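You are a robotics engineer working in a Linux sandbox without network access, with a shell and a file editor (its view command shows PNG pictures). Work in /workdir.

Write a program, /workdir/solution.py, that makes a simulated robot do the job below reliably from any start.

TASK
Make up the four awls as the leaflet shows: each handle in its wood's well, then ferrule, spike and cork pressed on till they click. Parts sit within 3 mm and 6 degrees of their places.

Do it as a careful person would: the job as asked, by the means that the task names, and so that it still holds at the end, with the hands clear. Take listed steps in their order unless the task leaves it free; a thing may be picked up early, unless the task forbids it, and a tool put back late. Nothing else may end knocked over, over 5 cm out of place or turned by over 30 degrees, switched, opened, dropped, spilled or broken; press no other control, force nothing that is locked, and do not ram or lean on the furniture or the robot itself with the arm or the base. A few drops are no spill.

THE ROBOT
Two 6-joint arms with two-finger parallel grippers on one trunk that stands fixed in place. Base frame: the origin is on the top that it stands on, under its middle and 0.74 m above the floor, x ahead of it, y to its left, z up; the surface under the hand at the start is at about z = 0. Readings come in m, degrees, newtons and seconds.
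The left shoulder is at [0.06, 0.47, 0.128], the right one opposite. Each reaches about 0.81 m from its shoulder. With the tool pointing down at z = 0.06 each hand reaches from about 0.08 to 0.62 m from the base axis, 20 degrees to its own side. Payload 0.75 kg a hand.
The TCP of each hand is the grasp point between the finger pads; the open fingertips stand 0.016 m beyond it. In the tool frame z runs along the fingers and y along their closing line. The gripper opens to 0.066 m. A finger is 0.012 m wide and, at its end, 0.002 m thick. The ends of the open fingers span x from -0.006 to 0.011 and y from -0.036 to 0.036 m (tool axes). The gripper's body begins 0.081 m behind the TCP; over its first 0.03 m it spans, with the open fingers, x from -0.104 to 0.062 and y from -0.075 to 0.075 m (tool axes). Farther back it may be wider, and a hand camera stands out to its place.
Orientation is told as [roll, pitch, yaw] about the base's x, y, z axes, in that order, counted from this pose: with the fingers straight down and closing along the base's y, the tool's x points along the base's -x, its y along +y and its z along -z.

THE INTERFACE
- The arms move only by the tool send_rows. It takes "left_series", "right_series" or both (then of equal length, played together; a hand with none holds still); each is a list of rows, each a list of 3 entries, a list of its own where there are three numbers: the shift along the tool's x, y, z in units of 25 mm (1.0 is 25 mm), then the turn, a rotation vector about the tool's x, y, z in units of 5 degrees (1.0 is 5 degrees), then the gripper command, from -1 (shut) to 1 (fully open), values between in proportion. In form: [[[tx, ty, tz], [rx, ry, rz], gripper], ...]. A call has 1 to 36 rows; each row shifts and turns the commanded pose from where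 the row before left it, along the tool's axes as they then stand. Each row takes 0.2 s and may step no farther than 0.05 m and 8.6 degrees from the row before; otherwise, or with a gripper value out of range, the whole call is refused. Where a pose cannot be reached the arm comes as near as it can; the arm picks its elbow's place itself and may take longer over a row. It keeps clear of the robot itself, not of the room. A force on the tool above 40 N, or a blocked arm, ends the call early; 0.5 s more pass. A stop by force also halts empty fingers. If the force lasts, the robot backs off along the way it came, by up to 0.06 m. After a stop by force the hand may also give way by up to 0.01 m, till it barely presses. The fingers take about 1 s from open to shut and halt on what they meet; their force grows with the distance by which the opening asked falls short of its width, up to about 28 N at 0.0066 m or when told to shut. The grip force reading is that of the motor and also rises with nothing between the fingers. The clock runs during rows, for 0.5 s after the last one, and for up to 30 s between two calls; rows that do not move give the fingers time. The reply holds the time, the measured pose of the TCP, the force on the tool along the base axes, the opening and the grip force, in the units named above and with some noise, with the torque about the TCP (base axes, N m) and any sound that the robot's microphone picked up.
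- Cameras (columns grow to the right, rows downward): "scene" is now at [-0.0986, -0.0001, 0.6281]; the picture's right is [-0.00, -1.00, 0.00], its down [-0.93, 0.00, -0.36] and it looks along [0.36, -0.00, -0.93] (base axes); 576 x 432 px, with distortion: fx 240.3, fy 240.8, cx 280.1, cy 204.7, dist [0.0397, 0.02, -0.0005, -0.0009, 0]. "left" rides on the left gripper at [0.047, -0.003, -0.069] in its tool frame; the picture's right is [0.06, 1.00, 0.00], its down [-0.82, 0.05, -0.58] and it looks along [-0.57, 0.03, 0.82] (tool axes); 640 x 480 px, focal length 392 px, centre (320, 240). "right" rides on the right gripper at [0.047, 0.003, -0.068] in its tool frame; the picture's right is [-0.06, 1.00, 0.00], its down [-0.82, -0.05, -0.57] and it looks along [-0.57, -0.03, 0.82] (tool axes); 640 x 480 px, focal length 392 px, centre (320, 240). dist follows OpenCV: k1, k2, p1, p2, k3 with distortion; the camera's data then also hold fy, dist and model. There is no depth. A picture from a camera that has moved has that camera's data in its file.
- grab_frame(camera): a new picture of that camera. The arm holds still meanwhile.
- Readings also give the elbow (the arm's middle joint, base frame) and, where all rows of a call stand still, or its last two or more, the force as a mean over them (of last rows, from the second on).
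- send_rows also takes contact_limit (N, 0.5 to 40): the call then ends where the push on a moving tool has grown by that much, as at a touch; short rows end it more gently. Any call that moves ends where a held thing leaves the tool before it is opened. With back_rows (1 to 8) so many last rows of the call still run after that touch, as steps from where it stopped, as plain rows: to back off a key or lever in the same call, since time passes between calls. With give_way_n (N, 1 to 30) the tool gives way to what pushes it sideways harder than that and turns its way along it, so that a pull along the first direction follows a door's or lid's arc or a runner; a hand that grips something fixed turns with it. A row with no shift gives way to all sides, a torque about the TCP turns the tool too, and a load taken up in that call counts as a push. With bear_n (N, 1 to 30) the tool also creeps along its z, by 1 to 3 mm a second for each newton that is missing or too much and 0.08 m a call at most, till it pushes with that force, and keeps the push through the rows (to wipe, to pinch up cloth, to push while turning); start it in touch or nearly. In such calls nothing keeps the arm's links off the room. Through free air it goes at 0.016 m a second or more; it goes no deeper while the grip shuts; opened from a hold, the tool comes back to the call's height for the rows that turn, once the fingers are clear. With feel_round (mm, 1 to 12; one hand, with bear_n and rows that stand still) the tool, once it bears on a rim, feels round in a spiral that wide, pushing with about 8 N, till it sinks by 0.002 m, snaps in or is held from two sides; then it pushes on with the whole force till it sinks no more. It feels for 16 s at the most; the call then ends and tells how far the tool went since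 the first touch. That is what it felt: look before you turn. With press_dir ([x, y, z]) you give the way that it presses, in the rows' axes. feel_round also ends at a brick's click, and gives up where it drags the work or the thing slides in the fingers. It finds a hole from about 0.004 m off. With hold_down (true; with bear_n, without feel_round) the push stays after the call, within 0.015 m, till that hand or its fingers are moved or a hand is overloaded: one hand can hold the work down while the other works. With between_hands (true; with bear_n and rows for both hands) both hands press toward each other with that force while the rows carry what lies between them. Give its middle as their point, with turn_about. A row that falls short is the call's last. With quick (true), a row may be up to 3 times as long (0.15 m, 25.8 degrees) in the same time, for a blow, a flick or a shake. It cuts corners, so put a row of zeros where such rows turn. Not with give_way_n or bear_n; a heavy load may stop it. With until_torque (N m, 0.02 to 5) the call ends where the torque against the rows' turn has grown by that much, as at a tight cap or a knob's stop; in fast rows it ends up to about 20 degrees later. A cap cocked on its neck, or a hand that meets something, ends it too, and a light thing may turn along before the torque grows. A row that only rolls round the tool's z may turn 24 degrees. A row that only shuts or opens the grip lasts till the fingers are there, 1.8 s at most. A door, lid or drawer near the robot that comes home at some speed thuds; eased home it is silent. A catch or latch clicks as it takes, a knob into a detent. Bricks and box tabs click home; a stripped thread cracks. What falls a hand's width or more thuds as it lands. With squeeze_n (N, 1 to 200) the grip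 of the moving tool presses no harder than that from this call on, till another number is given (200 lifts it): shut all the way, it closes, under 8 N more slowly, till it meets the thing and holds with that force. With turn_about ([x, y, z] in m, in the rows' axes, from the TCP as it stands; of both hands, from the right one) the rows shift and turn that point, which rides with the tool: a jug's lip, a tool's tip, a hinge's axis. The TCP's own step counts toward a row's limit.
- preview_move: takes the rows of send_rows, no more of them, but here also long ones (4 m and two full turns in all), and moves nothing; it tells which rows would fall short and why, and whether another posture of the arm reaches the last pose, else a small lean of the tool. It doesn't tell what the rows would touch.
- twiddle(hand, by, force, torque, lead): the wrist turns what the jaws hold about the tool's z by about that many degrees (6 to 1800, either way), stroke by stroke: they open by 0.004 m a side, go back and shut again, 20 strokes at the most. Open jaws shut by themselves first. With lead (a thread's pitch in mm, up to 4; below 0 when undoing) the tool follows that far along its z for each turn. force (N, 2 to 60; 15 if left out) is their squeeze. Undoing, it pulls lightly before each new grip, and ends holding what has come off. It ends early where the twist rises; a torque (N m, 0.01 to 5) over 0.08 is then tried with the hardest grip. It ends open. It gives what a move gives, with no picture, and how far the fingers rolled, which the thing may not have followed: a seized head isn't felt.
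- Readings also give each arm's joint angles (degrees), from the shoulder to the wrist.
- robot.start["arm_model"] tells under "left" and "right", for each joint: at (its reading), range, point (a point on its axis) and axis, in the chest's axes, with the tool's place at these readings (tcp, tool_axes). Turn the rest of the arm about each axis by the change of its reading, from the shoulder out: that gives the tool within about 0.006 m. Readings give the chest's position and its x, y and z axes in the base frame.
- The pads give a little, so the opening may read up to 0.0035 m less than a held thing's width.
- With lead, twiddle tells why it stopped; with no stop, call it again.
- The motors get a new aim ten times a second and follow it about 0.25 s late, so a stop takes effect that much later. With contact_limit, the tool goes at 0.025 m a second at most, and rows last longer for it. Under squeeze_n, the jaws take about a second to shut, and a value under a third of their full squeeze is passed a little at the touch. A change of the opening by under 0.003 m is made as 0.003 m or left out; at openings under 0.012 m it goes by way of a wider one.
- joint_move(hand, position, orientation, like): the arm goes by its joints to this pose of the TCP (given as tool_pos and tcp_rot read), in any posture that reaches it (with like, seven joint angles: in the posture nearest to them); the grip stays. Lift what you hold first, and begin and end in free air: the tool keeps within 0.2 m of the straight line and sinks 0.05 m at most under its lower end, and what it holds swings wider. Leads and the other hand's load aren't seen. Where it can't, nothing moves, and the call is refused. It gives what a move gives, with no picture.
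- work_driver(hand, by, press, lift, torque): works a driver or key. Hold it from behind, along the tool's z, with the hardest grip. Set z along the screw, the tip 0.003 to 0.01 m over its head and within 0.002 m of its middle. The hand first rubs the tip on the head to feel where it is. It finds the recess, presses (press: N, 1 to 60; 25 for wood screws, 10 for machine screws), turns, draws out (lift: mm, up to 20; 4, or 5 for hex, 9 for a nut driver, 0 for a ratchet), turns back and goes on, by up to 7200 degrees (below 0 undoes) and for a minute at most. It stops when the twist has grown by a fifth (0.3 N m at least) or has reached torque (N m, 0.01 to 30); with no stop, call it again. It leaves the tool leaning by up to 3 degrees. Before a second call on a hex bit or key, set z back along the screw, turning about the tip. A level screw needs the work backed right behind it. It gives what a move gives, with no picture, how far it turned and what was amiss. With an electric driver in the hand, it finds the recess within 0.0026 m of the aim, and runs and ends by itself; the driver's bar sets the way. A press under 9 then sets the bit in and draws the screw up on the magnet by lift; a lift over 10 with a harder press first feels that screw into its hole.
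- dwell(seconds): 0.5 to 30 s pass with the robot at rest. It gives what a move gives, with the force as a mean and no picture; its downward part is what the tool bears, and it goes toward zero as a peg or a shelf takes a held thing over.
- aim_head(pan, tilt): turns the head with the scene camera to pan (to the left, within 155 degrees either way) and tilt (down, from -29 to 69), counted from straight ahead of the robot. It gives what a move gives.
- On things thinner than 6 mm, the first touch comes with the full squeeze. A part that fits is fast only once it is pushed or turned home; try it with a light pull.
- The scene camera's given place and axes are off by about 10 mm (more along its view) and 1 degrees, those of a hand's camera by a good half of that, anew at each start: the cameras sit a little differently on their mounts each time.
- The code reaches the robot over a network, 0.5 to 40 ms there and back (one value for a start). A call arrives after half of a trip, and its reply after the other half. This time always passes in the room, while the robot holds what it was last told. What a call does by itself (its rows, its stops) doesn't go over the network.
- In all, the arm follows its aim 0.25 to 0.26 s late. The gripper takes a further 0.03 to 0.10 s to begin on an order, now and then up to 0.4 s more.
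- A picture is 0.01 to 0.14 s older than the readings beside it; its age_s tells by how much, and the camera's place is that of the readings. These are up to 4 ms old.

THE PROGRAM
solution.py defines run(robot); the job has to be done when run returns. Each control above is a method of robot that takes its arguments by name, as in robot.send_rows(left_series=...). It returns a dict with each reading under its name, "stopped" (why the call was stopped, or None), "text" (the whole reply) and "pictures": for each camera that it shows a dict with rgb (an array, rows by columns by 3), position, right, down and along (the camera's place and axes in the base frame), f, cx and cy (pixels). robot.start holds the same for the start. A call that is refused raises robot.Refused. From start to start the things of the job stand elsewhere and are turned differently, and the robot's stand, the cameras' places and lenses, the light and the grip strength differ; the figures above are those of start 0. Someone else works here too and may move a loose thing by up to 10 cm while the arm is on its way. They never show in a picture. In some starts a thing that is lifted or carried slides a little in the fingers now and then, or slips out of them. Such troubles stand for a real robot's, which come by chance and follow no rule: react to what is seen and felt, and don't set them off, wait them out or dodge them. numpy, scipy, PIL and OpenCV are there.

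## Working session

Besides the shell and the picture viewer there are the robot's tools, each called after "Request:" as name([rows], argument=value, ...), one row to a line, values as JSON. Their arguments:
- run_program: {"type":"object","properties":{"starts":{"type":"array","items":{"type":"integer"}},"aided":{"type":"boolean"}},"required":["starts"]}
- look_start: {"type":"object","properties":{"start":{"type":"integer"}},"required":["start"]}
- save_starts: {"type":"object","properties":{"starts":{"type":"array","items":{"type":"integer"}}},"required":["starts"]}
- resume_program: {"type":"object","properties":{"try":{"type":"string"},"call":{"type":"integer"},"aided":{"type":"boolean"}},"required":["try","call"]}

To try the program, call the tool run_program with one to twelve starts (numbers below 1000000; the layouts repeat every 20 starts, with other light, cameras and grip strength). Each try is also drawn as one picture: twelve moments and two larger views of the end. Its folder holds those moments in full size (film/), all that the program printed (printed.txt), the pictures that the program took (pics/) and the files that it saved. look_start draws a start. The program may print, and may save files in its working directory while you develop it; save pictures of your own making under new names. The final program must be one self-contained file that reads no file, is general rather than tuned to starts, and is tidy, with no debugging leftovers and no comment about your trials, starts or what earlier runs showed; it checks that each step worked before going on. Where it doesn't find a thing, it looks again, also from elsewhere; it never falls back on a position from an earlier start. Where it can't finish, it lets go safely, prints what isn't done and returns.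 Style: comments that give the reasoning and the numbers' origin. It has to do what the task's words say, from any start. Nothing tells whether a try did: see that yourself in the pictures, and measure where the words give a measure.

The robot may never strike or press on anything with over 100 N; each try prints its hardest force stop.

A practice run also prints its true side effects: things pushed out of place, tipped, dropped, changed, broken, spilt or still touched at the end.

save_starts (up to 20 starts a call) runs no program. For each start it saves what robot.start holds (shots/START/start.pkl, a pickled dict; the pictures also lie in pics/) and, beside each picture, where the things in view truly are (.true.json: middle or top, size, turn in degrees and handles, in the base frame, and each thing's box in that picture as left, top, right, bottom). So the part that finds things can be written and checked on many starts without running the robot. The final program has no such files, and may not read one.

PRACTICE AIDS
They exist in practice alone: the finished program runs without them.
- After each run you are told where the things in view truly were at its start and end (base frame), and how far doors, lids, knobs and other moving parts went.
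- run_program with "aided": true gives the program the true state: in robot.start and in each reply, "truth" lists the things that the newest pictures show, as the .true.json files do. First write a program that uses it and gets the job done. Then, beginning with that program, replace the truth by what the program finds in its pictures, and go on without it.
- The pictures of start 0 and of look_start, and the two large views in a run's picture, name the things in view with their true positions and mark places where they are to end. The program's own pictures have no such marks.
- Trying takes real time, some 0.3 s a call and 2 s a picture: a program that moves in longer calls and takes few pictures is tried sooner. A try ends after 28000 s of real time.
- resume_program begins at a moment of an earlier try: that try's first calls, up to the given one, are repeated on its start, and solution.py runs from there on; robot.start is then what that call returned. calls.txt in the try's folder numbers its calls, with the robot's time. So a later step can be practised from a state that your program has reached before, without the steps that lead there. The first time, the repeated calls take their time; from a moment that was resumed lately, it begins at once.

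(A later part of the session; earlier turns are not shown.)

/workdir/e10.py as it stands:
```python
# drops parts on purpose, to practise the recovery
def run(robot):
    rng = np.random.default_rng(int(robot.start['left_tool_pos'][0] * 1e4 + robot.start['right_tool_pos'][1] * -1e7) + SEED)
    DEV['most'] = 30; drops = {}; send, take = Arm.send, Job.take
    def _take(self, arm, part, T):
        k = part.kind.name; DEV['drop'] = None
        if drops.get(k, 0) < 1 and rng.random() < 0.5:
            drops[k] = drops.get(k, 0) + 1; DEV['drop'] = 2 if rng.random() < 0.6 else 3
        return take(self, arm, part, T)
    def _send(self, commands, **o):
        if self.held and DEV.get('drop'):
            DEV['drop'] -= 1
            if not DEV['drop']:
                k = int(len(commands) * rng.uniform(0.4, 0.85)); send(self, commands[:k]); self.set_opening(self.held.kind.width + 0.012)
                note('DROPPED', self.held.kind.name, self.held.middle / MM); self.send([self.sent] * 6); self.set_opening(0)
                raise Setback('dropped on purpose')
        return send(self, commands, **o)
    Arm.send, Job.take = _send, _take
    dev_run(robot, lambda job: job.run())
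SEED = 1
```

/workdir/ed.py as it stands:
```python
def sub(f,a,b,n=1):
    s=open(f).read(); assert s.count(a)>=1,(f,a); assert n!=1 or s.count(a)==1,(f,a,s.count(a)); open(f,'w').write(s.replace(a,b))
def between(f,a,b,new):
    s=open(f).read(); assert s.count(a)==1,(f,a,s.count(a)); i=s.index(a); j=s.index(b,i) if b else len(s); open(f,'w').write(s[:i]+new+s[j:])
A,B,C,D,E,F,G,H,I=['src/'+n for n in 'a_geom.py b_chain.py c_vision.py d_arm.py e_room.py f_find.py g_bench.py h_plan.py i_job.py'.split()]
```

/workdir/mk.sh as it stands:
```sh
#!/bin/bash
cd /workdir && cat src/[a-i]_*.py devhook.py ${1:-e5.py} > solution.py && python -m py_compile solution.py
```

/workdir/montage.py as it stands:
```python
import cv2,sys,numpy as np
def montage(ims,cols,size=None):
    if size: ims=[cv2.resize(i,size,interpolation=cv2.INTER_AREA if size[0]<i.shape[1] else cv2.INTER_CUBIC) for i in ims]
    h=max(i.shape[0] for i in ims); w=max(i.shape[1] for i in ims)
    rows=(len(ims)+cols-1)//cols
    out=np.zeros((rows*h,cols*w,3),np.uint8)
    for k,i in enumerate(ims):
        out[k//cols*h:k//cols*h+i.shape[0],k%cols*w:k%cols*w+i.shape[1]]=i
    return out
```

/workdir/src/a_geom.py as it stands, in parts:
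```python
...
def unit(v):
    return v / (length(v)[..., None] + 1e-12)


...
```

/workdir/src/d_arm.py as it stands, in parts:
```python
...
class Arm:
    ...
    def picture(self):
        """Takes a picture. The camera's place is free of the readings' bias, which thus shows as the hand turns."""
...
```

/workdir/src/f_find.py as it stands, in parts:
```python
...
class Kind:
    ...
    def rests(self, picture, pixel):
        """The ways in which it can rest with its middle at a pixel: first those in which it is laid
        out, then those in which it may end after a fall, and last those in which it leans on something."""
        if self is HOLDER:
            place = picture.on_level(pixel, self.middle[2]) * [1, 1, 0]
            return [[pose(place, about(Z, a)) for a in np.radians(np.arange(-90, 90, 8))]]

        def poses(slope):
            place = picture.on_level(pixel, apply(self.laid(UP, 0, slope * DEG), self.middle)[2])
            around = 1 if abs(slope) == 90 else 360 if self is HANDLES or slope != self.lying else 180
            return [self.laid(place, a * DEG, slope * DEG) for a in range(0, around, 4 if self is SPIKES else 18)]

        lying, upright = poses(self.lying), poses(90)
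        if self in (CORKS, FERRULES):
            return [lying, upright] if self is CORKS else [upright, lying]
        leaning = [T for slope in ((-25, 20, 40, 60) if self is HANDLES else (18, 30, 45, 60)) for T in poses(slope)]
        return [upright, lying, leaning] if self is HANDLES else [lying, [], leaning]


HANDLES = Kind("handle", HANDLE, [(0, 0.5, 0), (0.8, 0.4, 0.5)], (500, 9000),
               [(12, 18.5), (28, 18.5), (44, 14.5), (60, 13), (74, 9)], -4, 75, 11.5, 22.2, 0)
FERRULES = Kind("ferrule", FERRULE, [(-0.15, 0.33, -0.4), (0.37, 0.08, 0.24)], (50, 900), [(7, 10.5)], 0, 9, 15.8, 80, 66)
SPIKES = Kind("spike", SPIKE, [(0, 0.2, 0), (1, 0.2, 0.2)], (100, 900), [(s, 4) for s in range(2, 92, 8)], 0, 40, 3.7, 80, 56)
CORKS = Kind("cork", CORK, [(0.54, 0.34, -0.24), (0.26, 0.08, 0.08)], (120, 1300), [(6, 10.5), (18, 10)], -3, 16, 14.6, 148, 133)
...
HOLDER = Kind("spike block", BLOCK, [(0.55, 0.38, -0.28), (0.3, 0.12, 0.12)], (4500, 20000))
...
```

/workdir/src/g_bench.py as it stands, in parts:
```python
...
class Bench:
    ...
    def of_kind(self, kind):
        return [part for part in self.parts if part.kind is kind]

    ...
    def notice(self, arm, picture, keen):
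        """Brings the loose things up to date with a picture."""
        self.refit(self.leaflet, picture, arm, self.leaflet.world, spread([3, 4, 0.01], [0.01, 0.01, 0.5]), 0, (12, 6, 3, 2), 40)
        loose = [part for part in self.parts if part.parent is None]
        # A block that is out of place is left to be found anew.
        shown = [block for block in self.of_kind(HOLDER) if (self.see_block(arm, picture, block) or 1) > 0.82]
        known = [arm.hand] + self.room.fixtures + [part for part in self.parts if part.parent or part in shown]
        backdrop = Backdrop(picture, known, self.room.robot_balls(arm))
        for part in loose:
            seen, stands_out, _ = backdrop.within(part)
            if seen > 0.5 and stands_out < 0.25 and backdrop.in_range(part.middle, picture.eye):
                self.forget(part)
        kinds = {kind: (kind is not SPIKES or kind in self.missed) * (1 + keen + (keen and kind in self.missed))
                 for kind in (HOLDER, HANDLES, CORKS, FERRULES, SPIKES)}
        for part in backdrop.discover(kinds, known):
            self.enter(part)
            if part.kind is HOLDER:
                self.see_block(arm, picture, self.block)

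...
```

View /workdir/v/b.png

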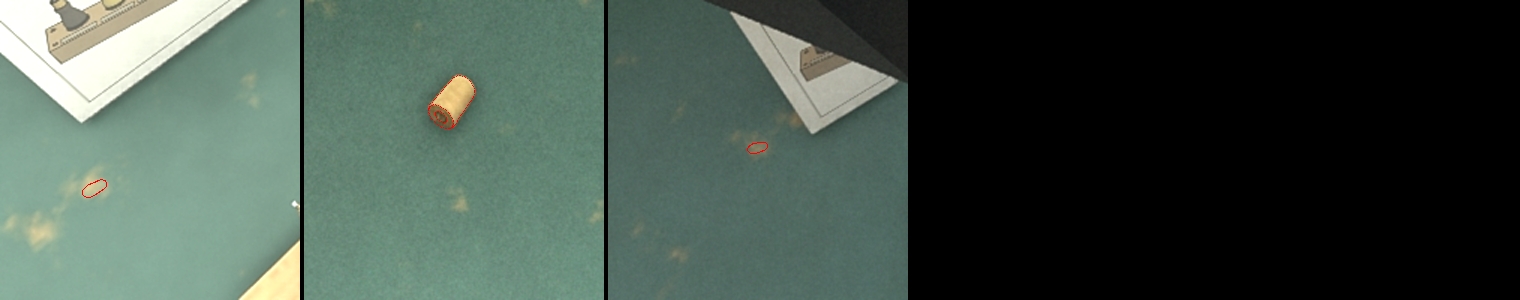

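View /workdir/v/a.png

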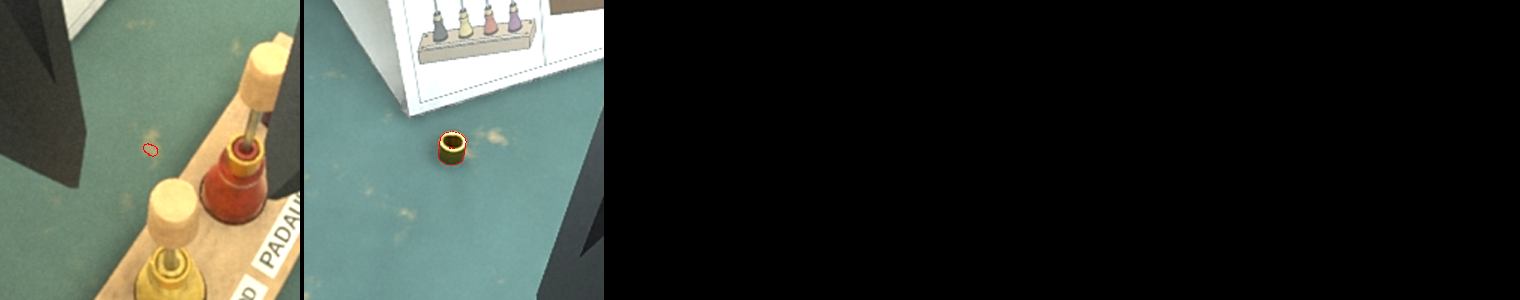

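```bash
cd /workdir && cat > /tmp/e7.py <<'EOF'
from ed import *
sub(F,"""        return [upright, lying, leaning] if self is HANDLES else [lying, [], leaning]
""","""        if self is HANDLES:
            return [upright, lying, leaning]
        # Seen along its length, a spike cannot be told from a fleck on the mat.
        return [lying, [], [T for T in leaning if abs(T[:3, 2] @ unit(T[:3, 3] - picture.eye)) < 0.7]]
""")
sub(G,"""        kinds = {kind: (kind is not SPIKES or kind in self.missed) * (1 + keen + (keen and kind in self.missed))
                 for kind in (HOLDER, HANDLES, CORKS, FERRULES, SPIKES)}
""","""        lost = [kind for kind in self.missed if len(self.of_kind(kind)) < 4]
        kinds = {kind: (kind is not SPIKES or kind in lost) * (1 + keen + (keen and kind in lost))
                 for kind in (HOLDER, HANDLES, CORKS, FERRULES, SPIKES)}
""")
EOF
PYTHONPATH=. python /tmp/e7.py; (timeout 550 python t_surv2.py 0 1 037_start4 037_start5 037_start11 2>&1 | tail -12 | cut -c1-400) & (timeout 550 python t_surv2.py 0 1 037_start7 037_start9 037_start12 036_start8 2>&1 | tail -12| cut -c1-400); wait; ./mk.sh e10.py; python lint.py
```

```text
037_start4 [4, 4, 4, 4] views 9 [] [] [('h', 90), ('h', 90), ('c', -3), ('f', 90), ('f', 90), ('h', 90), ('h', 90), ('f', 90), ('f', 90), ('c', -3), ('c', -3), ('c', -3)] t16
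037_start5 [4, 4, 4, 4] views 4 [] [] [('h', 90), ('c', -3), ('c', -3), ('h', 90), ('h', 90), ('h', 90), ('f', 90), ('f', 90), ('c', -3), ('c', -3), ('f', 90), ('f', 90)] t17
037_start11 [4, 4, 4, 4] views 6 [] [] [('h', 90), ('h', 90), ('h', 90), ('c', -3), ('f', 90), ('f', 90), ('f', 90), ('c', -3), ('h', 90), ('f', 90), ('c', -3), ('c', -3)] t19
037_start7 [4, 4, 4, 4] views 5 [] [] [('c', -3), ('f', 90), ('f', 90), ('h', 90), ('h', 90), ('h', 90), ('h', 90), ('f', 90), ('c', -3), ('c', -3), ('c', -3), ('f', 90)] t17
037_start9 [4, 4, 4, 4] views 12 [] [] [('h', 90), ('h', 90), ('f', 90), ('f', 90), ('f', 90), ('h', 90), ('c', -3), ('c', -3), ('f', 90), ('c', -3), ('c', -3), ('h', 90)] t18
037_start12 [4, 4, 4, 4] views 6 [('drilled spike block', [0.374, -0.141], 19)] [] [('c', -3), ('c', -3), ('c', -3), ('f', 90), ('h', 90), ('f', 90), ('f', 90), ('f', 90), ('c', -3), ('h', 90), ('h', 90), ('h', 90)] t19
036_start8 [4, 4, 4, 4] views 8 [('drilled spike block', [0.404, -0.208], 20)] [] [('h', 90), ('h', 90), ('h', 90), ('c', -3), ('f', 90), ('c', -3), ('f', 90), ('h', 90), ('c', -3), ('f', 90), ('f', 90), ('c', -3)] t9
unused ['BOX_EDGES', 'base64', 'os', 'run']
unused methods ['persistent_id', 'persistent_load']
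odd attrs []
```

Request:
run_program(starts=[0,13,14,15], aided=true)

```text
start 0: the program ran to its end; ended at 3530 s after 1525 calls; force stops 0; side effects: none; picture: runs/038_start0/film.png
truly, at the start (base frame, m): blackwood handle middle [0.153, 0.104, 0.04], turned 146.0 degrees; boxwood handle middle [0.339, 0.286, 0.04], turned 69.0 degrees; padauk handle middle [0.1, 0.201, 0.04], turned -155.0 degrees; purpleheart handle middle [0.224, 0.299, 0.04], turned 80.0 degrees; brass ferrule middle [0.456, 0.331, 0.007], turned -29.0 degrees; steel spike middle [0.394, -0.154, 0.052], turned 87.0 degrees; cork guard middle [0.25, -0.162, 0.008], turned -45.0 degrees; brass ferrule middle [0.187, 0.167, 0.007], turned -120.0 degrees; steel spike middle [0.392, -0.194, 0.052], turned 87.0 degrees; cork guard middle [0.385, -0.344, 0.008], turned 2.0 degrees; brass ferrule middle [0.223, 0.214, 0.007], turned -41.0 degrees; steel spike middle [0.39, -0.234, 0.052], turned 87.0 degrees; cork guard middle [0.088, -0.091, 0.008], turned -7.0 degrees; brass ferrule middle [0.253, -0.239, 0.007], turned 32.0 degrees; steel spike middle [0.389, -0.274, 0.052], turned 87.0 degrees; cork guard middle [0.187, 0.014, 0.008], turned 167.0 degrees
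truly, at the end (base frame, m): blackwood handle middle [0.318, 0.136, 0.05], turned -141.0 degrees; boxwood handle middle [0.318, 0.072, 0.05], turned 106.0 degrees; padauk handle middle [0.318, 0.008, 0.05], turned -80.0 degrees; purpleheart handle middle [0.318, -0.056, 0.05], turned 64.0 degrees; brass ferrule middle [0.318, 0.008, 0.083], turned -14.0 degrees; steel spike middle [0.318, 0.008, 0.112], turned 101.0 degrees; cork guard middle [0.344, -0.202, 0.008], turned -58.0 degrees; brass ferrule middle [0.318, 0.072, 0.083], turned -62.0 degrees; cork guard middle [0.318, 0.008, 0.153], turned -85.0 degrees; brass ferrule middle [0.318, 0.136, 0.083], turned -18.0 degrees; cork guard middle [0.318, 0.072, 0.153], turned -83.0 degrees; brass ferrule middle [0.318, -0.056, 0.083], turned 37.0 degrees; steel spike middle [0.259, 0.052, 0.027], turned -121.0 degrees; cork guard middle [0.318, 0.136, 0.153], turned 37.0 degrees; star knob middle [0.28, -0.57, 0.012], turned 90.0 degrees; padauk segment middle [0.275, -0.675, 0.011], turned -93.0 degrees

start 13: the program ran to its end; ended at 3943 s after 1857 calls; force stops 0; side effects: none; picture: runs/038_start13/film.png
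truly, at the start (base frame, m): blackwood handle middle [0.132, 0.093, 0.04], turned -131.0 degrees; boxwood handle middle [0.364, -0.016, 0.04], turned -21.0 degrees; padauk handle middle [0.195, 0.157, 0.04], turned 37.0 degrees; purpleheart handle middle [0.263, 0.296, 0.04], turned 110.0 degrees; brass ferrule middle [0.179, -0.126, 0.007], turned -154.0 degrees; steel spike middle [0.244, -0.205, 0.052], turned 89.0 degrees; cork guard middle [0.153, 0.008, 0.008], turned -4.0 degrees; brass ferrule middle [0.355, 0.105, 0.007], turned -92.0 degrees; steel spike middle [0.243, -0.245, 0.052], turned 89.0 degrees; cork guard middle [0.346, -0.088, 0.008], turned 8.0 degrees; brass ferrule middle [0.092, 0.192, 0.007], turned 12.0 degrees; steel spike middle [0.243, -0.285, 0.052], turned 89.0 degrees; cork guard middle [0.145, -0.339, 0.008], turned -135.0 degrees; brass ferrule middle [0.336, -0.138, 0.007], turned -30.0 degrees; steel spike middle [0.242, -0.325, 0.052], turned 89.0 degrees; cork guard middle [0.14, -0.041, 0.008], turned 132.0 degrees
truly, at the end (base frame, m): blackwood handle middle [0.268, 0.086, 0.05], turned -59.0 degrees; boxwood handle middle [0.479, 0.086, 0.017], turned -13.0 degrees; padauk handle middle [0.268, -0.042, 0.05], turned 29.0 degrees; purpleheart handle middle [0.268, -0.106, 0.05], turned 84.0 degrees; brass ferrule middle [0.268, -0.042, 0.083], turned 95.0 degrees; steel spike middle [0.268, -0.042, 0.112], turned 59.0 degrees; cork guard middle [0.268, 0.086, 0.153], turned 25.0 degrees; brass ferrule middle [0.342, 0.102, 0.009], turned -43.0 degrees; steel spike middle [0.172, -0.255, 0.002], turned 117.0 degrees; cork guard middle [0.268, -0.106, 0.153], turned -31.0 degrees; brass ferrule middle [0.268,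 0.086, 0.083], turned 93.0 degrees; steel spike middle [0.268, -0.106, 0.112], turned 35.0 degrees; cork guard middle [0.268, -0.042, 0.153], turned -27.0 degrees; brass ferrule middle [0.268, -0.106, 0.083], turned 20.0 degrees; steel spike middle [0.268, 0.086, 0.112], turned 93.0 degrees; cork guard middle [0.14, -0.041, 0.008], turned 132.0 degrees

start 14: the program ran to its end; ended at 3260 s after 1515 calls; force stops 0; side effects: none; picture: runs/038_start14/film.png
truly, at the start (base frame, m): blackwood handle middle [0.318, 0.258, 0.04], turned 23.0 degrees; boxwood handle middle [0.452, -0.081, 0.04], turned 9.0 degrees; padauk handle middle [0.384, 0.182, 0.04], turned -139.0 degrees; purpleheart handle middle [0.284, 0.419, 0.04], turned 128.0 degrees; brass ferrule middle [0.426, -0.018, 0.007], turned 155.0 degrees; steel spike middle [0.328, -0.255, 0.052], turned 60.0 degrees; cork guard middle [0.137, -0.123, 0.008], turned -175.0 degrees; brass ferrule middle [0.445, 0.06, 0.007], turned -117.0 degrees; steel spike middle [0.308, -0.289, 0.052], turned 60.0 degrees; cork guard middle [0.492, -0.193, 0.008], turned -19.0 degrees; brass ferrule middle [0.16, 0.096, 0.007], turned -131.0 degrees; steel spike middle [0.288, -0.324, 0.052], turned 60.0 degrees; cork guard middle [0.469, -0.132, 0.008], turned -29.0 degrees; brass ferrule middle [0.483, 0.133, 0.007], turned 49.0 degrees; steel spike middle [0.268, -0.358, 0.052], turned 60.0 degrees; cork guard middle [0.555, -0.385, 0.008], turned 123.0 degrees
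truly, at the end (base frame, m): blackwood handle middle [0.368, 0.086, 0.05], turned 10.0 degrees; boxwood handle middle [0.368, 0.022, 0.05], turned 25.0 degrees; padauk handle middle [0.368, -0.041, 0.05], turned -156.0 degrees; purpleheart handle middle [0.368, -0.106, 0.05], turned -154.0 degrees; brass ferrule middle [0.368, -0.106, 0.083], turned -29.0 degrees; steel spike middle [0.368, -0.042, 0.112], turned 75.0 degrees; cork guard middle [0.368, 0.086, 0.153], turned -149.0 degrees; brass ferrule middle [0.368, 0.022, 0.083], turned -176.0 degrees; steel spike middle [0.31, -0.259, 0.03], turned -13.0 degrees; cork guard middle [0.368, 0.022, 0.153], turned 178.0 degrees; brass ferrule middle [0.368, 0.086, 0.083], turned -113.0 degrees; steel spike middle [0.368, 0.022, 0.112], turned 74.0 degrees; cork guard middle [0.197, -0.15, 0.008], turned -66.0 degrees; brass ferrule middle [0.368, -0.042, 0.083], turned 29.0 degrees; cork guard middle [0.368, -0.042, 0.153], turned -42.0 degrees; drilled spike block middle [0.297, -0.308, 0.014], turned -121.0 degrees

start 15: the program ran to its end; ended at 1741 s after 924 calls; force stops 0; side effects: none; picture: runs/038_start15/film.png
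truly, at the start (base frame, m): blackwood handle middle [0.173, 0.084, 0.04], turned -119.0 degrees; boxwood handle middle [0.293, 0.333, 0.04], turned 151.0 degrees; padauk handle middle [0.212, 0.407, 0.04], turned -23.0 degrees; purpleheart handle middle [0.218, 0.274, 0.04], turned 55.0 degrees; brass ferrule middle [0.217, 0.225, 0.007], turned 20.0 degrees; steel spike middle [0.334, -0.186, 0.052], turned 114.0 degrees; cork guard middle [0.087, -0.267, 0.008], turned 94.0 degrees; brass ferrule middle [0.466, 0.249, 0.007], turned -17.0 degrees; steel spike middle [0.35, -0.222, 0.052], turned 114.0 degrees; cork guard middle [0.091, -0.107, 0.008], turned 115.0 degrees; brass ferrule middle [0.193, 0.178, 0.007], turned 9.0 degrees; steel spike middle [0.366, -0.259, 0.052], turned 114.0 degrees; cork guard middle [0.267, -0.269, 0.008], turned -51.0 degrees; brass ferrule middle [0.215, -0.086, 0.007], turned 119.0 degrees; steel spike middle [0.382, -0.296, 0.052], turned 114.0 degrees; cork guard middle [0.215, -0.163, 0.008], turned 48.0 degrees
truly, at the end (base frame, m): blackwood handle middle [0.318, 0.136, 0.05], turned -53.0 degrees; boxwood handle middle [0.318, 0.072, 0.05], turned 53.0 degrees; padauk handle middle [0.318, 0.008, 0.05], turned -56.0 degrees; purpleheart handle middle [0.318, -0.056, 0.05], turned 42.0 degrees; brass ferrule middle [0.318, 0.008, 0.083], turned 27.0 degrees; steel spike middle [0.318, 0.008, 0.112], turned 124.0 degrees; cork guard middle [0.318, 0.136, 0.153], turned -2.0 degrees; brass ferrule middle [0.318, 0.136, 0.083], turned 22.0 degrees; cork guard middle [0.318, -0.056, 0.153], turned -42.0 degrees; brass ferrule middle [0.318, 0.072, 0.083], turned 26.0 degrees; cork guard middle [0.318, 0.008,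 0.153], turned -58.0 degrees; brass ferrule middle [0.318, -0.056, 0.083], turned 126.0 degrees; steel spike middle [0.318, -0.056, 0.112], turned -34.0 degrees; cork guard middle [0.318, 0.072, 0.153], turned 37.0 degrees; star knob middle [0.28, -0.57, 0.012], turned 90.0 degrees; padauk segment middle [0.275, -0.675, 0.011], turned -93.0 degrees
```

```bash
cd /workdir; for s in 0 13 14 15; do echo == $s; grep -E "DROPPED|SETBACK|TRUTH|\] new |forget|Not done|All four|Traceback|Error" runs/038_start$s/printed.txt | awk '/DROPPED/{f=1} f' | cut -c1-170 | head -34; done
```

```text
== 0
[80] DROPPED handle [329.9 291.4  89.0]
[82] SETBACK dropped on purpose
[83] forget handle [329.8 291.0  90.3]
[89] new handle BOXWOOD [329.9 292.5  42.7] 90.00 [  1.0   1.0   1.0 224.0   0.9]
[259] forget ferrule [187.4 167.7   7.0]
[259] SETBACK the ferrule was not seen
[259] TRUTH unmodelled brass ferrule [217.0 115.0   7.0] 0
[265] new ferrule None [216.7 115.6   7.0] 90.00 [ 1.0  1.0  0.9 90.0  0.8]
[418] DROPPED spike [ 378.8 -290.0  116.4]
[420] SETBACK dropped on purpose
[427] TRUTH unmodelled steel spike [309.0 110.0 138.0] 1
[429] TRUTH unmodelled steel spike [317.0 130.0 101.0] 10
[433] SETBACK stopped in row 7 (right hand): the held thing left the tool; the commanded pose is now the measured one
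[435] forget spike [317.8 138.0 135.1]
[441] TRUTH unmodelled steel spike [259.0  52.0  27.0] 57
[623] new spike None [248.2  36.7   2.5] 0.00 [ 0.7  0.7  0.9 51.0  0.7]
[626] forget spike [248.2  36.7   2.5]
[626] SETBACK the spike was gone
[721] new spike None [254.2  52.8  22.3] 25.18 [ 0.7  0.7  0.8 47.0  0.6]
[724] forget spike [254.2  52.8  22.3]
[724] SETBACK the spike was gone
[779] new spike None [247.7  36.3   2.5] 0.00 [ 0.7  0.8  0.8 51.0  0.7]
[783] forget spike [247.7  36.3   2.5]
[783] SETBACK the spike was gone
[991] DROPPED cork [315.3 -88.5 152.0]
[993] SETBACK dropped on purpose
[995] forget cork [315.3 -88.6 152.0]
[1000] TRUTH unmodelled cork guard [ 344.0 -202.0    8.0] 91
[1180] new cork None [ 342.1 -201.3    8.1] -3.00 [  0.9   1.0   1.0 112.0   0.9]
Not done: the spike of the purpleheart awl, the cork of the purpleheart awl
== 13
[99] DROPPED handle [350.8 -27.6 100.0]
[101] SETBACK dropped on purpose
[103] forget handle [352.2 -27.0 101.4]
[108] new handle BOXWOOD [381.2  47.1  14.8] -9.35 [  0.9   1.0   1.0 188.0   0.9]
[208] SETBACK the fingers missed the handle
[221] SETBACK the fingers missed the handle
[229] forget handle [383.6  43.2  14.7]
[229] SETBACK the handle was not seen
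[229] TRUTH unmodelled boxwood handle [385.0  42.0  15.0] 100
[235] new handle BOXWOOD [381.7  42.8  15.0] -11.08 [  0.9   1.0   1.0 230.0   0.8]
[248] TRUTH unmodelled boxwood handle [406.0  57.0  16.0] 95
[251] forget handle [361.8   8.8  14.6]
[251] SETBACK the handle was gone
[290] new handle BOXWOOD [404.0  58.3  15.6] -5.34 [  0.8   0.8   0.9 154.0   0.8]
[303] TRUTH unmodelled boxwood handle [420.0  60.0  15.0] 99
[306] forget handle [367.5  38.0  15.8]
[306] SETBACK the handle was gone
[452] new handle BOXWOOD [416.6  60.8  15.7] -13.46 [  0.8   0.7   0.8 137.0   0.6]
[465] TRUTH unmodelled boxwood handle [433.0  74.0  15.0] 99
[469] forget handle [355.3  26.4  14.8]
[469] SETBACK the handle was not seen
[536] new handle BOXWOOD [429.7  74.3  15.0] -11.18 [  0.9   0.7   1.0 166.0   0.9]
[549] TRUTH unmodelled boxwood handle [452.0  76.0  15.0] 97
[552] forget handle [394.4  13.4  14.8]
[552] SETBACK the handle was gone
[679] new handle BOXWOOD [448.7  75.3  15.2] -11.63 [  0.7   0.7   0.9 138.0   0.8]
[692] forget handle [398.7 162.7  15.1]
[692] TRUTH unmodelled boxwood handle [468.0  77.0  15.0] 99
[907] DROPPED ferrule [343.7 109.8  40.3]
[909] SETBACK dropped on purpose
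[910] forget ferrule [343.2 110.2  40.5]
[917] TRUTH unmodelled brass ferrule [342.0 102.0   9.0] 90
[994] new ferrule None [339.6 103.5   7.0] 90.00 [ 1.0  1.0  0.8 85.0  0.6]
[1144] new handle BOXWOOD [464.9  78.1  15.4] -12.45 [  0.8   0.7   0.9 134.0   0.8]
== 14
[192] DROPPED handle [273.6 405.9  82.3]
[194] SETBACK dropped on purpose
[195] forget handle [273.6 405.1  83.4]
[201] new handle PURPLEHEART [209.7 378.9  39.8] 43.68 [  0.9   0.7   0.7 169.0   0.5]
[201] TRUTH unmodelled purpleheart handle [191.0 398.0  15.0] 100
[205] SETBACK the handle was not where it had been
[222] SETBACK the handle was not where it had been
[234] SETBACK the fingers missed the handle
[246] SETBACK the fingers missed the handle
[258] SETBACK the fingers missed the handle
[271] SETBACK the fingers missed the handle
[306] SETBACK the fingers missed the handle
[351] forget ferrule [162.7  96.4   7.0]
[351] SETBACK the ferrule was not seen
[351] TRUTH unmodelled brass ferrule [217.0 117.0   7.0] 0
[357] new ferrule None [219.4 115.0   7.0] 90.00 [  1.0   1.0   0.9 103.0   0.9]
[677] DROPPED spike [ 297.2 -307.8  127.6]
[679] SETBACK dropped on purpose
[681] forget spike [ 297.4 -307.7  129.0]
[686] TRUTH unmodelled steel spike [ 310.0 -259.0   30.0] 90
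[941] DROPPED cork [ 196.0 -147.2   35.1]
[943] SETBACK dropped on purpose
[945] forget cork [ 196.6 -146.5   36.5]
[951] TRUTH unmodelled cork guard [ 197.0 -150.0    8.0] 91
[1152] new cork None [ 196.6 -150.6    8.1] -3.00 [  0.9   1.0   0.9 136.0   0.9]
Not done: the spike of the purpleheart awl, the cork of the purpleheart awl
== 15
[96] DROPPED handle [284.0 343.4  93.0]
[98] SETBACK dropped on purpose
[99] forget handle [285.1 342.8  94.1]
[105] new handle BOXWOOD [282.9 342.4  42.7] 90.00 [  0.9   1.0   1.0 187.0   0.9]
[223] DROPPED ferrule [460.1 258.2  51.2]
[225] SETBACK dropped on purpose
[226] forget ferrule [459.8 258.1  52.2]
[232] new ferrule None [467.0 254.3   7.0] 90.00 [ 0.9  1.0  0.9 93.0  0.8]
[441] DROPPED spike [ 382.3 -312.4  115.6]
[443] SETBACK dropped on purpose
[445] forget spike [ 383.3 -312.0  117.3]
[450] new spike None [ 381.5 -362.5    2.5] 0.00 [ 0.8  1.0  1.0 63.0  0.8]
[636] forget cork [ 274.3 -267.5    8.1]
[636] SETBACK the cork was not seen
[636] TRUTH unmodelled cork guard [ 206.0 -201.0    8.0] 91
[642] new cork None [ 214.8 -199.4    8.1] -3.00 [  0.9   1.0   1.0 113.0   0.9]
All four awls are made up.
```

```bash
cd /workdir && cat lg.sh pv.py pz.py t_tr.py; ./lg.sh 038_start13 101 252 | grep -vE "slid |cal " | grep -E "plan|costs|grip|approach|trim|see |drag|pinch|SETB|new|forget" | awk -F'[][]' '$2>195' | cut -c1-180
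```

```text
#!/bin/bash
awk -F'[][]' "\$2>=$2 && \$2<=$3" runs/$1/printed.txt | grep -v "${4:- slid \|look \|approach}" | cut -c1-140
import sys,glob,cv2,numpy as np
from montage import *
run=sys.argv[1]; ims=[]; have=sorted(int(f[-8:-4]) for f in glob.glob('/workdir/runs/%s/o[0-9]*.png'%run))
for n in sys.argv[2:]:
    k=max(h for h in have if h<=int(n)); im=cv2.imread('/workdir/runs/%s/o%04d.png'%(run,k)); cv2.putText(im,'[%d]'%k,(5,20),0,0.6,(0,0,255),2); ims.append(im)
cv2.imwrite('v/m.png',montage(ims,min(3 if len(ims)>4 else 2,len(ims))))
import sys,glob,cv2,numpy as np
from montage import *
run=sys.argv[1]; u,v,h=map(int,sys.argv[2:5]); ims=[]; have=sorted(int(f[-8:-4]) for f in glob.glob('/workdir/runs/%s/o[0-9]*.png'%run))
for n in sys.argv[5:]:
    k=max(x for x in have if x<=int(n)); im=cv2.imread('/workdir/runs/%s/o%04d.png'%(run,k))[max(0,v-h):v+h,u-h:u+h]; im=cv2.resize(im,None,fx=200/h,fy=200/h,interpolation=cv2.INTER_CUBIC); cv2.putText(im,'[%d]'%k,(5,20),0,0.6,(0,0,255),2); ims.append(im)
cv2.imwrite('v/m.png',montage(ims,min(4 if len(ims)>6 else 3,len(ims))))
from dev import *
run,a,b=sys.argv[1],int(sys.argv[2]),int(sys.argv[3]); names=sys.argv[4:]
log=getlog(run); last=None
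for n in log:
    if not a<=n<=b: continue
    tr=log[n][2].get('truth') if log[n][0]=='grab_frame' else None
    if not tr: continue
    out=[(t['name'][:5],(np.array(t['centre'])*1e3).round().astype(int).tolist(),t.get('tilt'),int(round(t['foot_top_z'][0]*1e3))) for t in tr if any(k in t['name'] for k in names) and (t['centre'][2]>0.06 or 'handle' in t['name'])]
    print(n,*out)
[199] see handle 0.97
[199] costs [10.9] 225
[199] plan handle [381.2  47.1  14.8] left 10.89 -130 to [264.3  22.5]
[202] see handle 0.96
[204] see handle 0.98
[205] trim [ 0.9 -0.1 -0.2]
[206] grip handle 18.20
[208] SETBACK the fingers missed the handle
[211] costs [11.0] 225
[211] plan handle [380.1  44.7  14.7] right 11.04 130 to [264.3  22.5]
[215] see handle 0.97
[217] see handle 0.95
[218] trim [-0.0 -0.1  0.5]
[219] grip handle 17.00
[221] SETBACK the fingers missed the handle
[224] costs [12.4] 225
[224] plan handle [379.6  44.4  14.8] left 12.41 -125 to [264.3  22.5]
[229] see handle 0.48
[229] forget handle [383.6  43.2  14.7]
[229] SETBACK the handle was not seen
[235] new handle BOXWOOD [381.7  42.8  15.0] -11.08 [  0.9   1.0   1.0 230.0   0.8]
[235] costs [99.0] 225
[235] plan handle [381.7  42.8  15.0] left inf -150 to [264.3  22.5]
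[235] drag left 2.02 [ 0.4  0.0 -0.9] [-20.0 -34.6   0.0]
[238] see handle 0.97
[240] see handle 0.92
[241] trim [ -1.8   9.5 -23.7]
[242] trim [ -1.2   6.6 -23.6]
[244] pinch 0.00
[248] costs [7.9] 225
[248] plan handle [361.8   8.8  14.6] left 7.89 -110 to [264.3  22.5]
[251] forget handle [361.8   8.8  14.6]
[251] SETBACK the handle was gone
```

```bash
cd /workdir && sed -n 1,175p src/c_vision.py
```

```text
# ---------------------------------------------------------------- shapes

def segment(a, b, count, lo=0.05, hi=0.95):
    """Points along a line, and its direction at each."""
    a, b = np.array(a, float), np.array(b, float)
    return a + np.linspace(lo, hi, count)[:, None] * (b - a), np.tile(unit(b - a), (count, 1))


def circle(centre, radius, count):
    a = (np.arange(count) + 0.5) * 2 * np.pi / count
    return centre + radius * np.c_[np.cos(a), np.sin(a), 0 * a], np.c_[-np.sin(a), np.cos(a), 0 * a]


class Convex:
    """A convex solid that can hide things and be run into."""

    def __init__(self, corners):
        self.corners = np.asarray(corners, float)
        self.planes = np.unique(ConvexHull(corners).equations.round(7), axis=0)

    def distance(self, points):
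        """Exact before a face, too small off an edge, and so on the safe side."""
        return (self.planes[:, :3] @ points.reshape(-1, 3).T + self.planes[:, 3:]).max(0).reshape(points.shape[:-1])

    def hides(self, eye, points):
        start = self.planes[:, :3] @ eye + self.planes[:, 3]
        rate = (points - eye) @ self.planes[:, :3].T
        t = -start / np.where(np.abs(rate) < 1e-12, 1e-12, rate)
        enter = np.where(rate < 0, t, 0).max(1)
        return np.maximum(enter, 0) < np.minimum(np.where(rate >= 0, t, 1).min(1), 0.995)


class Turned:
    """A part that is round about its z. The profile lists (radius, z) in mm from the middle of
    the foot outward, up and back in; a third entry marks a sharp edge that shows as a line."""

    def __init__(self, profile, trust):
        self.profile, self.trust = np.array([p[:2] for p in profile]) * MM, trust
        self.sharp = [i for i, p in enumerate(profile) if len(p) > 2]
        self.radius, self.height = self.profile.max(0)
        step = np.roll(self.profile, -1, 0) - self.profile
        self.normals = unit(np.c_[step[:, 1], -step[:, 0]])
        # Edge points lie closer on a thin part's ends, and wider apart along a long flank, so that both have a say.
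        self.spacing = np.clip(self.radius / 8, 0.4 * MM, 1.3 * MM)
        at, normal = [], []
        for i, side in enumerate(length(step)):
            if self.normals[i, 0] > 0.05:
                count = max(1, round(side / max(self.spacing, self.height / self.radius * 0.08 * MM)))
                at += [self.profile[i] + step[i] * (k + 0.5) / count for k in range(count)]
                normal += [self.normals[i]] * count
        self.flank, self.flank_normals = np.array(at), np.array(normal)
        rings = np.array([circle([0, 0, z], r, 14)[0] for r, z in self.profile])
        self.pieces = [np.vstack(rings[i:i + 2]) for i in np.flatnonzero(self.normals[:, 0] > 0.05)]
        # The section as a picture, 0.1 mm a cell, for testing lines of sight.
        self.section = np.zeros((int(self.height * 1e4) + 4, int(self.radius * 1e4) + 4), np.uint8)
        cv2.fillPoly(self.section, [np.round(self.profile * 1e4 + [0, 1]).astype(np.int32)], 1)
        self.section = cv2.erode(self.section, np.ones((3, 3), np.uint8))

    def outline(self, eye):
        """Edge points as seen from the eye: places, normals of their planes of sight (outward),
        and the colour step expected across them (none: anything may lie behind)."""
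        reach, bearing = np.hypot(eye[0], eye[1]), np.arctan2(eye[1], eye[0])
        (r, z), (nr, nz) = self.flank.T, self.flank_normals.T
        cos = (r - nz * (eye[2] - z) / nr) / reach
        points, normals, plain = [], [], []
        for side in (1, -1):
            a = bearing + side * np.arccos(np.clip(cos, -1, 1))
            points.append(np.c_[r * np.cos(a), r * np.sin(a), z][np.abs(cos) < 1])
            normals.append(np.c_[nr * np.cos(a), nr * np.sin(a), nz][np.abs(cos) < 1])
            plain += [True] * len(points[-1])
        for i, (r, z) in enumerate(self.profile):
            if r < 0.5 * MM:
                continue
            ring, along = circle([0, 0, z], r, max(12, int(2 * np.pi * r / self.spacing)))
            faces = [np.c_[ring[:, :2] / r * n[0], np.full(len(ring), n[1])] for n in self.normals[[i - 1, i]]]
            seen = [((eye - ring) * n).sum(1) > 0 for n in faces]
            keep = seen[0] | seen[1] if i in self.sharp else seen[0] ^ seen[1]
            normal = unit(np.cross(ring - eye, along))
            normal *= np.sign((normal * (faces[0] + faces[1])).sum(1))[:, None]
            points.append(ring[keep])
            normals.append(normal[keep])
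            plain += [i not in self.sharp] * keep.sum()
        points, normals = np.vstack(points), np.vstack(normals)
        # A rounded edge does not show against the same part behind it.
        keep = ~self.hides(eye, eye + (points + 0.15 * MM * normals - eye) * np.where(plain, 1.5, 1)[:, None])
        return points[keep], normals[keep], np.zeros((keep.sum(), 3))

    def hides(self, eye, points):
        ray = points - eye
        flat = (ray[:, :2] ** 2).sum(1) + 1e-12
        nearest = -(ray[:, :2] @ eye[:2]) / flat
        half = np.sqrt(np.maximum(self.radius ** 2 - eye[:2] @ eye[:2] + nearest ** 2 * flat, 0) / flat)
        ends = np.sort((np.array([0, self.height]) - eye[2]) / (ray[:, 2:] + 1e-12), axis=1)
        lo = np.maximum(np.maximum(nearest - half, ends[:, 0]), 0)
        hi = np.minimum(np.minimum(nearest + half, ends[:, 1]), 0.996)
        near = np.flatnonzero(hi > lo)
        t = lo[near, None] + (hi - lo)[near, None] * np.linspace(0, 1, 40)
        x = eye + t[..., None] * ray[near, None]
        row = np.clip(np.round(x[..., 2] * 1e4 + 1).astype(int), 0, self.section.shape[0] - 1)
        col = np.clip(np.round(np.hypot(x[..., 0], x[..., 1]) * 1e4).astype(int), 0, self.section.shape[1] - 1)
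        hidden = np.zeros(len(points), bool)
        hidden[near] = self.section[row, col].any(1)
        return hidden


class Compound:
    """A shape made of convex solids."""

    def __init__(self, solids):
        self.solids, self.pieces = solids, [solid.corners for solid in solids]

    def hides(self, eye, points):
        return np.any([solid.hides(eye, points) for solid in self.solids], axis=0)


class Edged(Compound):
    """A shape with fixed edges. Each runs so that, seen from outside, the colour step given with
    it (red, green, blue) is met on crossing it from left to right."""

    trust = 50

    def __init__(self, edges, solids):
        super().__init__(solids)
        self.points, self.along = (np.vstack([e[0][k] for e in edges]) for k in (0, 1))
        self.steps = np.vstack([np.tile(unit(np.array(e[1], float)), (len(e[0][0]), 1)) for e in edges])

    def outline(self, eye):
        return self.points, unit(np.cross(self.points - eye, self.along)), self.steps


def box_corners(lo, hi):
    return np.array([[x, y, z] for x in (lo[0], hi[0]) for y in (lo[1], hi[1]) for z in (lo[2], hi[2])])


def rectangle(lo, hi, z, spacing):
    corners = [(lo[0], lo[1], z), (hi[0], lo[1], z), (hi[0], hi[1], z), (lo[0], hi[1], z)]
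    return [segment(a, b, max(3, int(np.linalg.norm(np.subtract(a, b)) / spacing)), 0.08, 0.92)
            for a, b in zip(corners, corners[1:] + corners[:1])]


# The rack, measured in pictures. Its origin is on its top, in the middle of the row of wells; x
# points away from the labels.
RACK_HEIGHT = 0.0322
RACK_LO, RACK_HI = np.array([-0.046, -0.1446]), np.array([0.0295, 0.1446])
WELLS = np.array([[0, y, 0] for y in (0.096, 0.032, -0.032, -0.096)])
LABEL_AT, LABEL_HALF = np.array([-0.034, 0]), np.array([0.00653, 0.02903])


def rack_shape():
    edges = [(side, (-1, -0.3, 0)) for side in rectangle(RACK_LO, RACK_HI, 0, 0.005)[:3]]
    for well in WELLS:
        middle = well[:2] + LABEL_AT
        edges += [(side, (0, -0.3, -1)) for side in rectangle(middle - LABEL_HALF, middle + LABEL_HALF, 0.0002, 0.003)]
        edges.append((circle(well, 0.01875, 32), (1, 1, 0.5)))
    return Edged(edges, [Convex(box_corners([*RACK_LO, -RACK_HEIGHT], [*RACK_HI, -0.0005]))])


def finger_shape(opening):
    """Both fingers in the tool's frame. The corners (mm, y from the pad) were triangulated in the
    hand cameras' pictures: the fingers meet at their tips and spread behind them."""
    near, far, outer = (9.0, 0.04, 16.1), (-0.9, -0.11, 15.8), (9.0, 1.57, 16.1)
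    far_back, outer_back = (-18.1, 4.74, -31.0), (15.8, 16.5, -18.0)
    tip = [near, far, outer, (-0.9, 1.6, 15.8), (-25, 6.7, -50), (-25, 28, -50), (22.2, 6.7, -50), (22.2, 30.5, -50)]
    root = box_corners((-27, 8, -81), (24, 45, -42))
    edges, solids = [], []
    for side in (1, -1):
        def place(p):
            return ((np.array(p) + [-1.0, 0, 0.4]) * MM + [0, opening / 2, 0]) * [1, side, 1]
        for a, b, count, lo, hi in ((near, far, 10, 0.1, 0.9), (far, far_back, 30, 0.03, 1), (outer_back, outer, 30, 0, 0.97)):
            points, along = segment(place(a), place(b), count, lo, hi)
            edges.append(((points, along * side), (1, 1, 1)))
        solids += [Convex(place(tip)), Convex(place(root))]
    return Edged(edges, solids)
```

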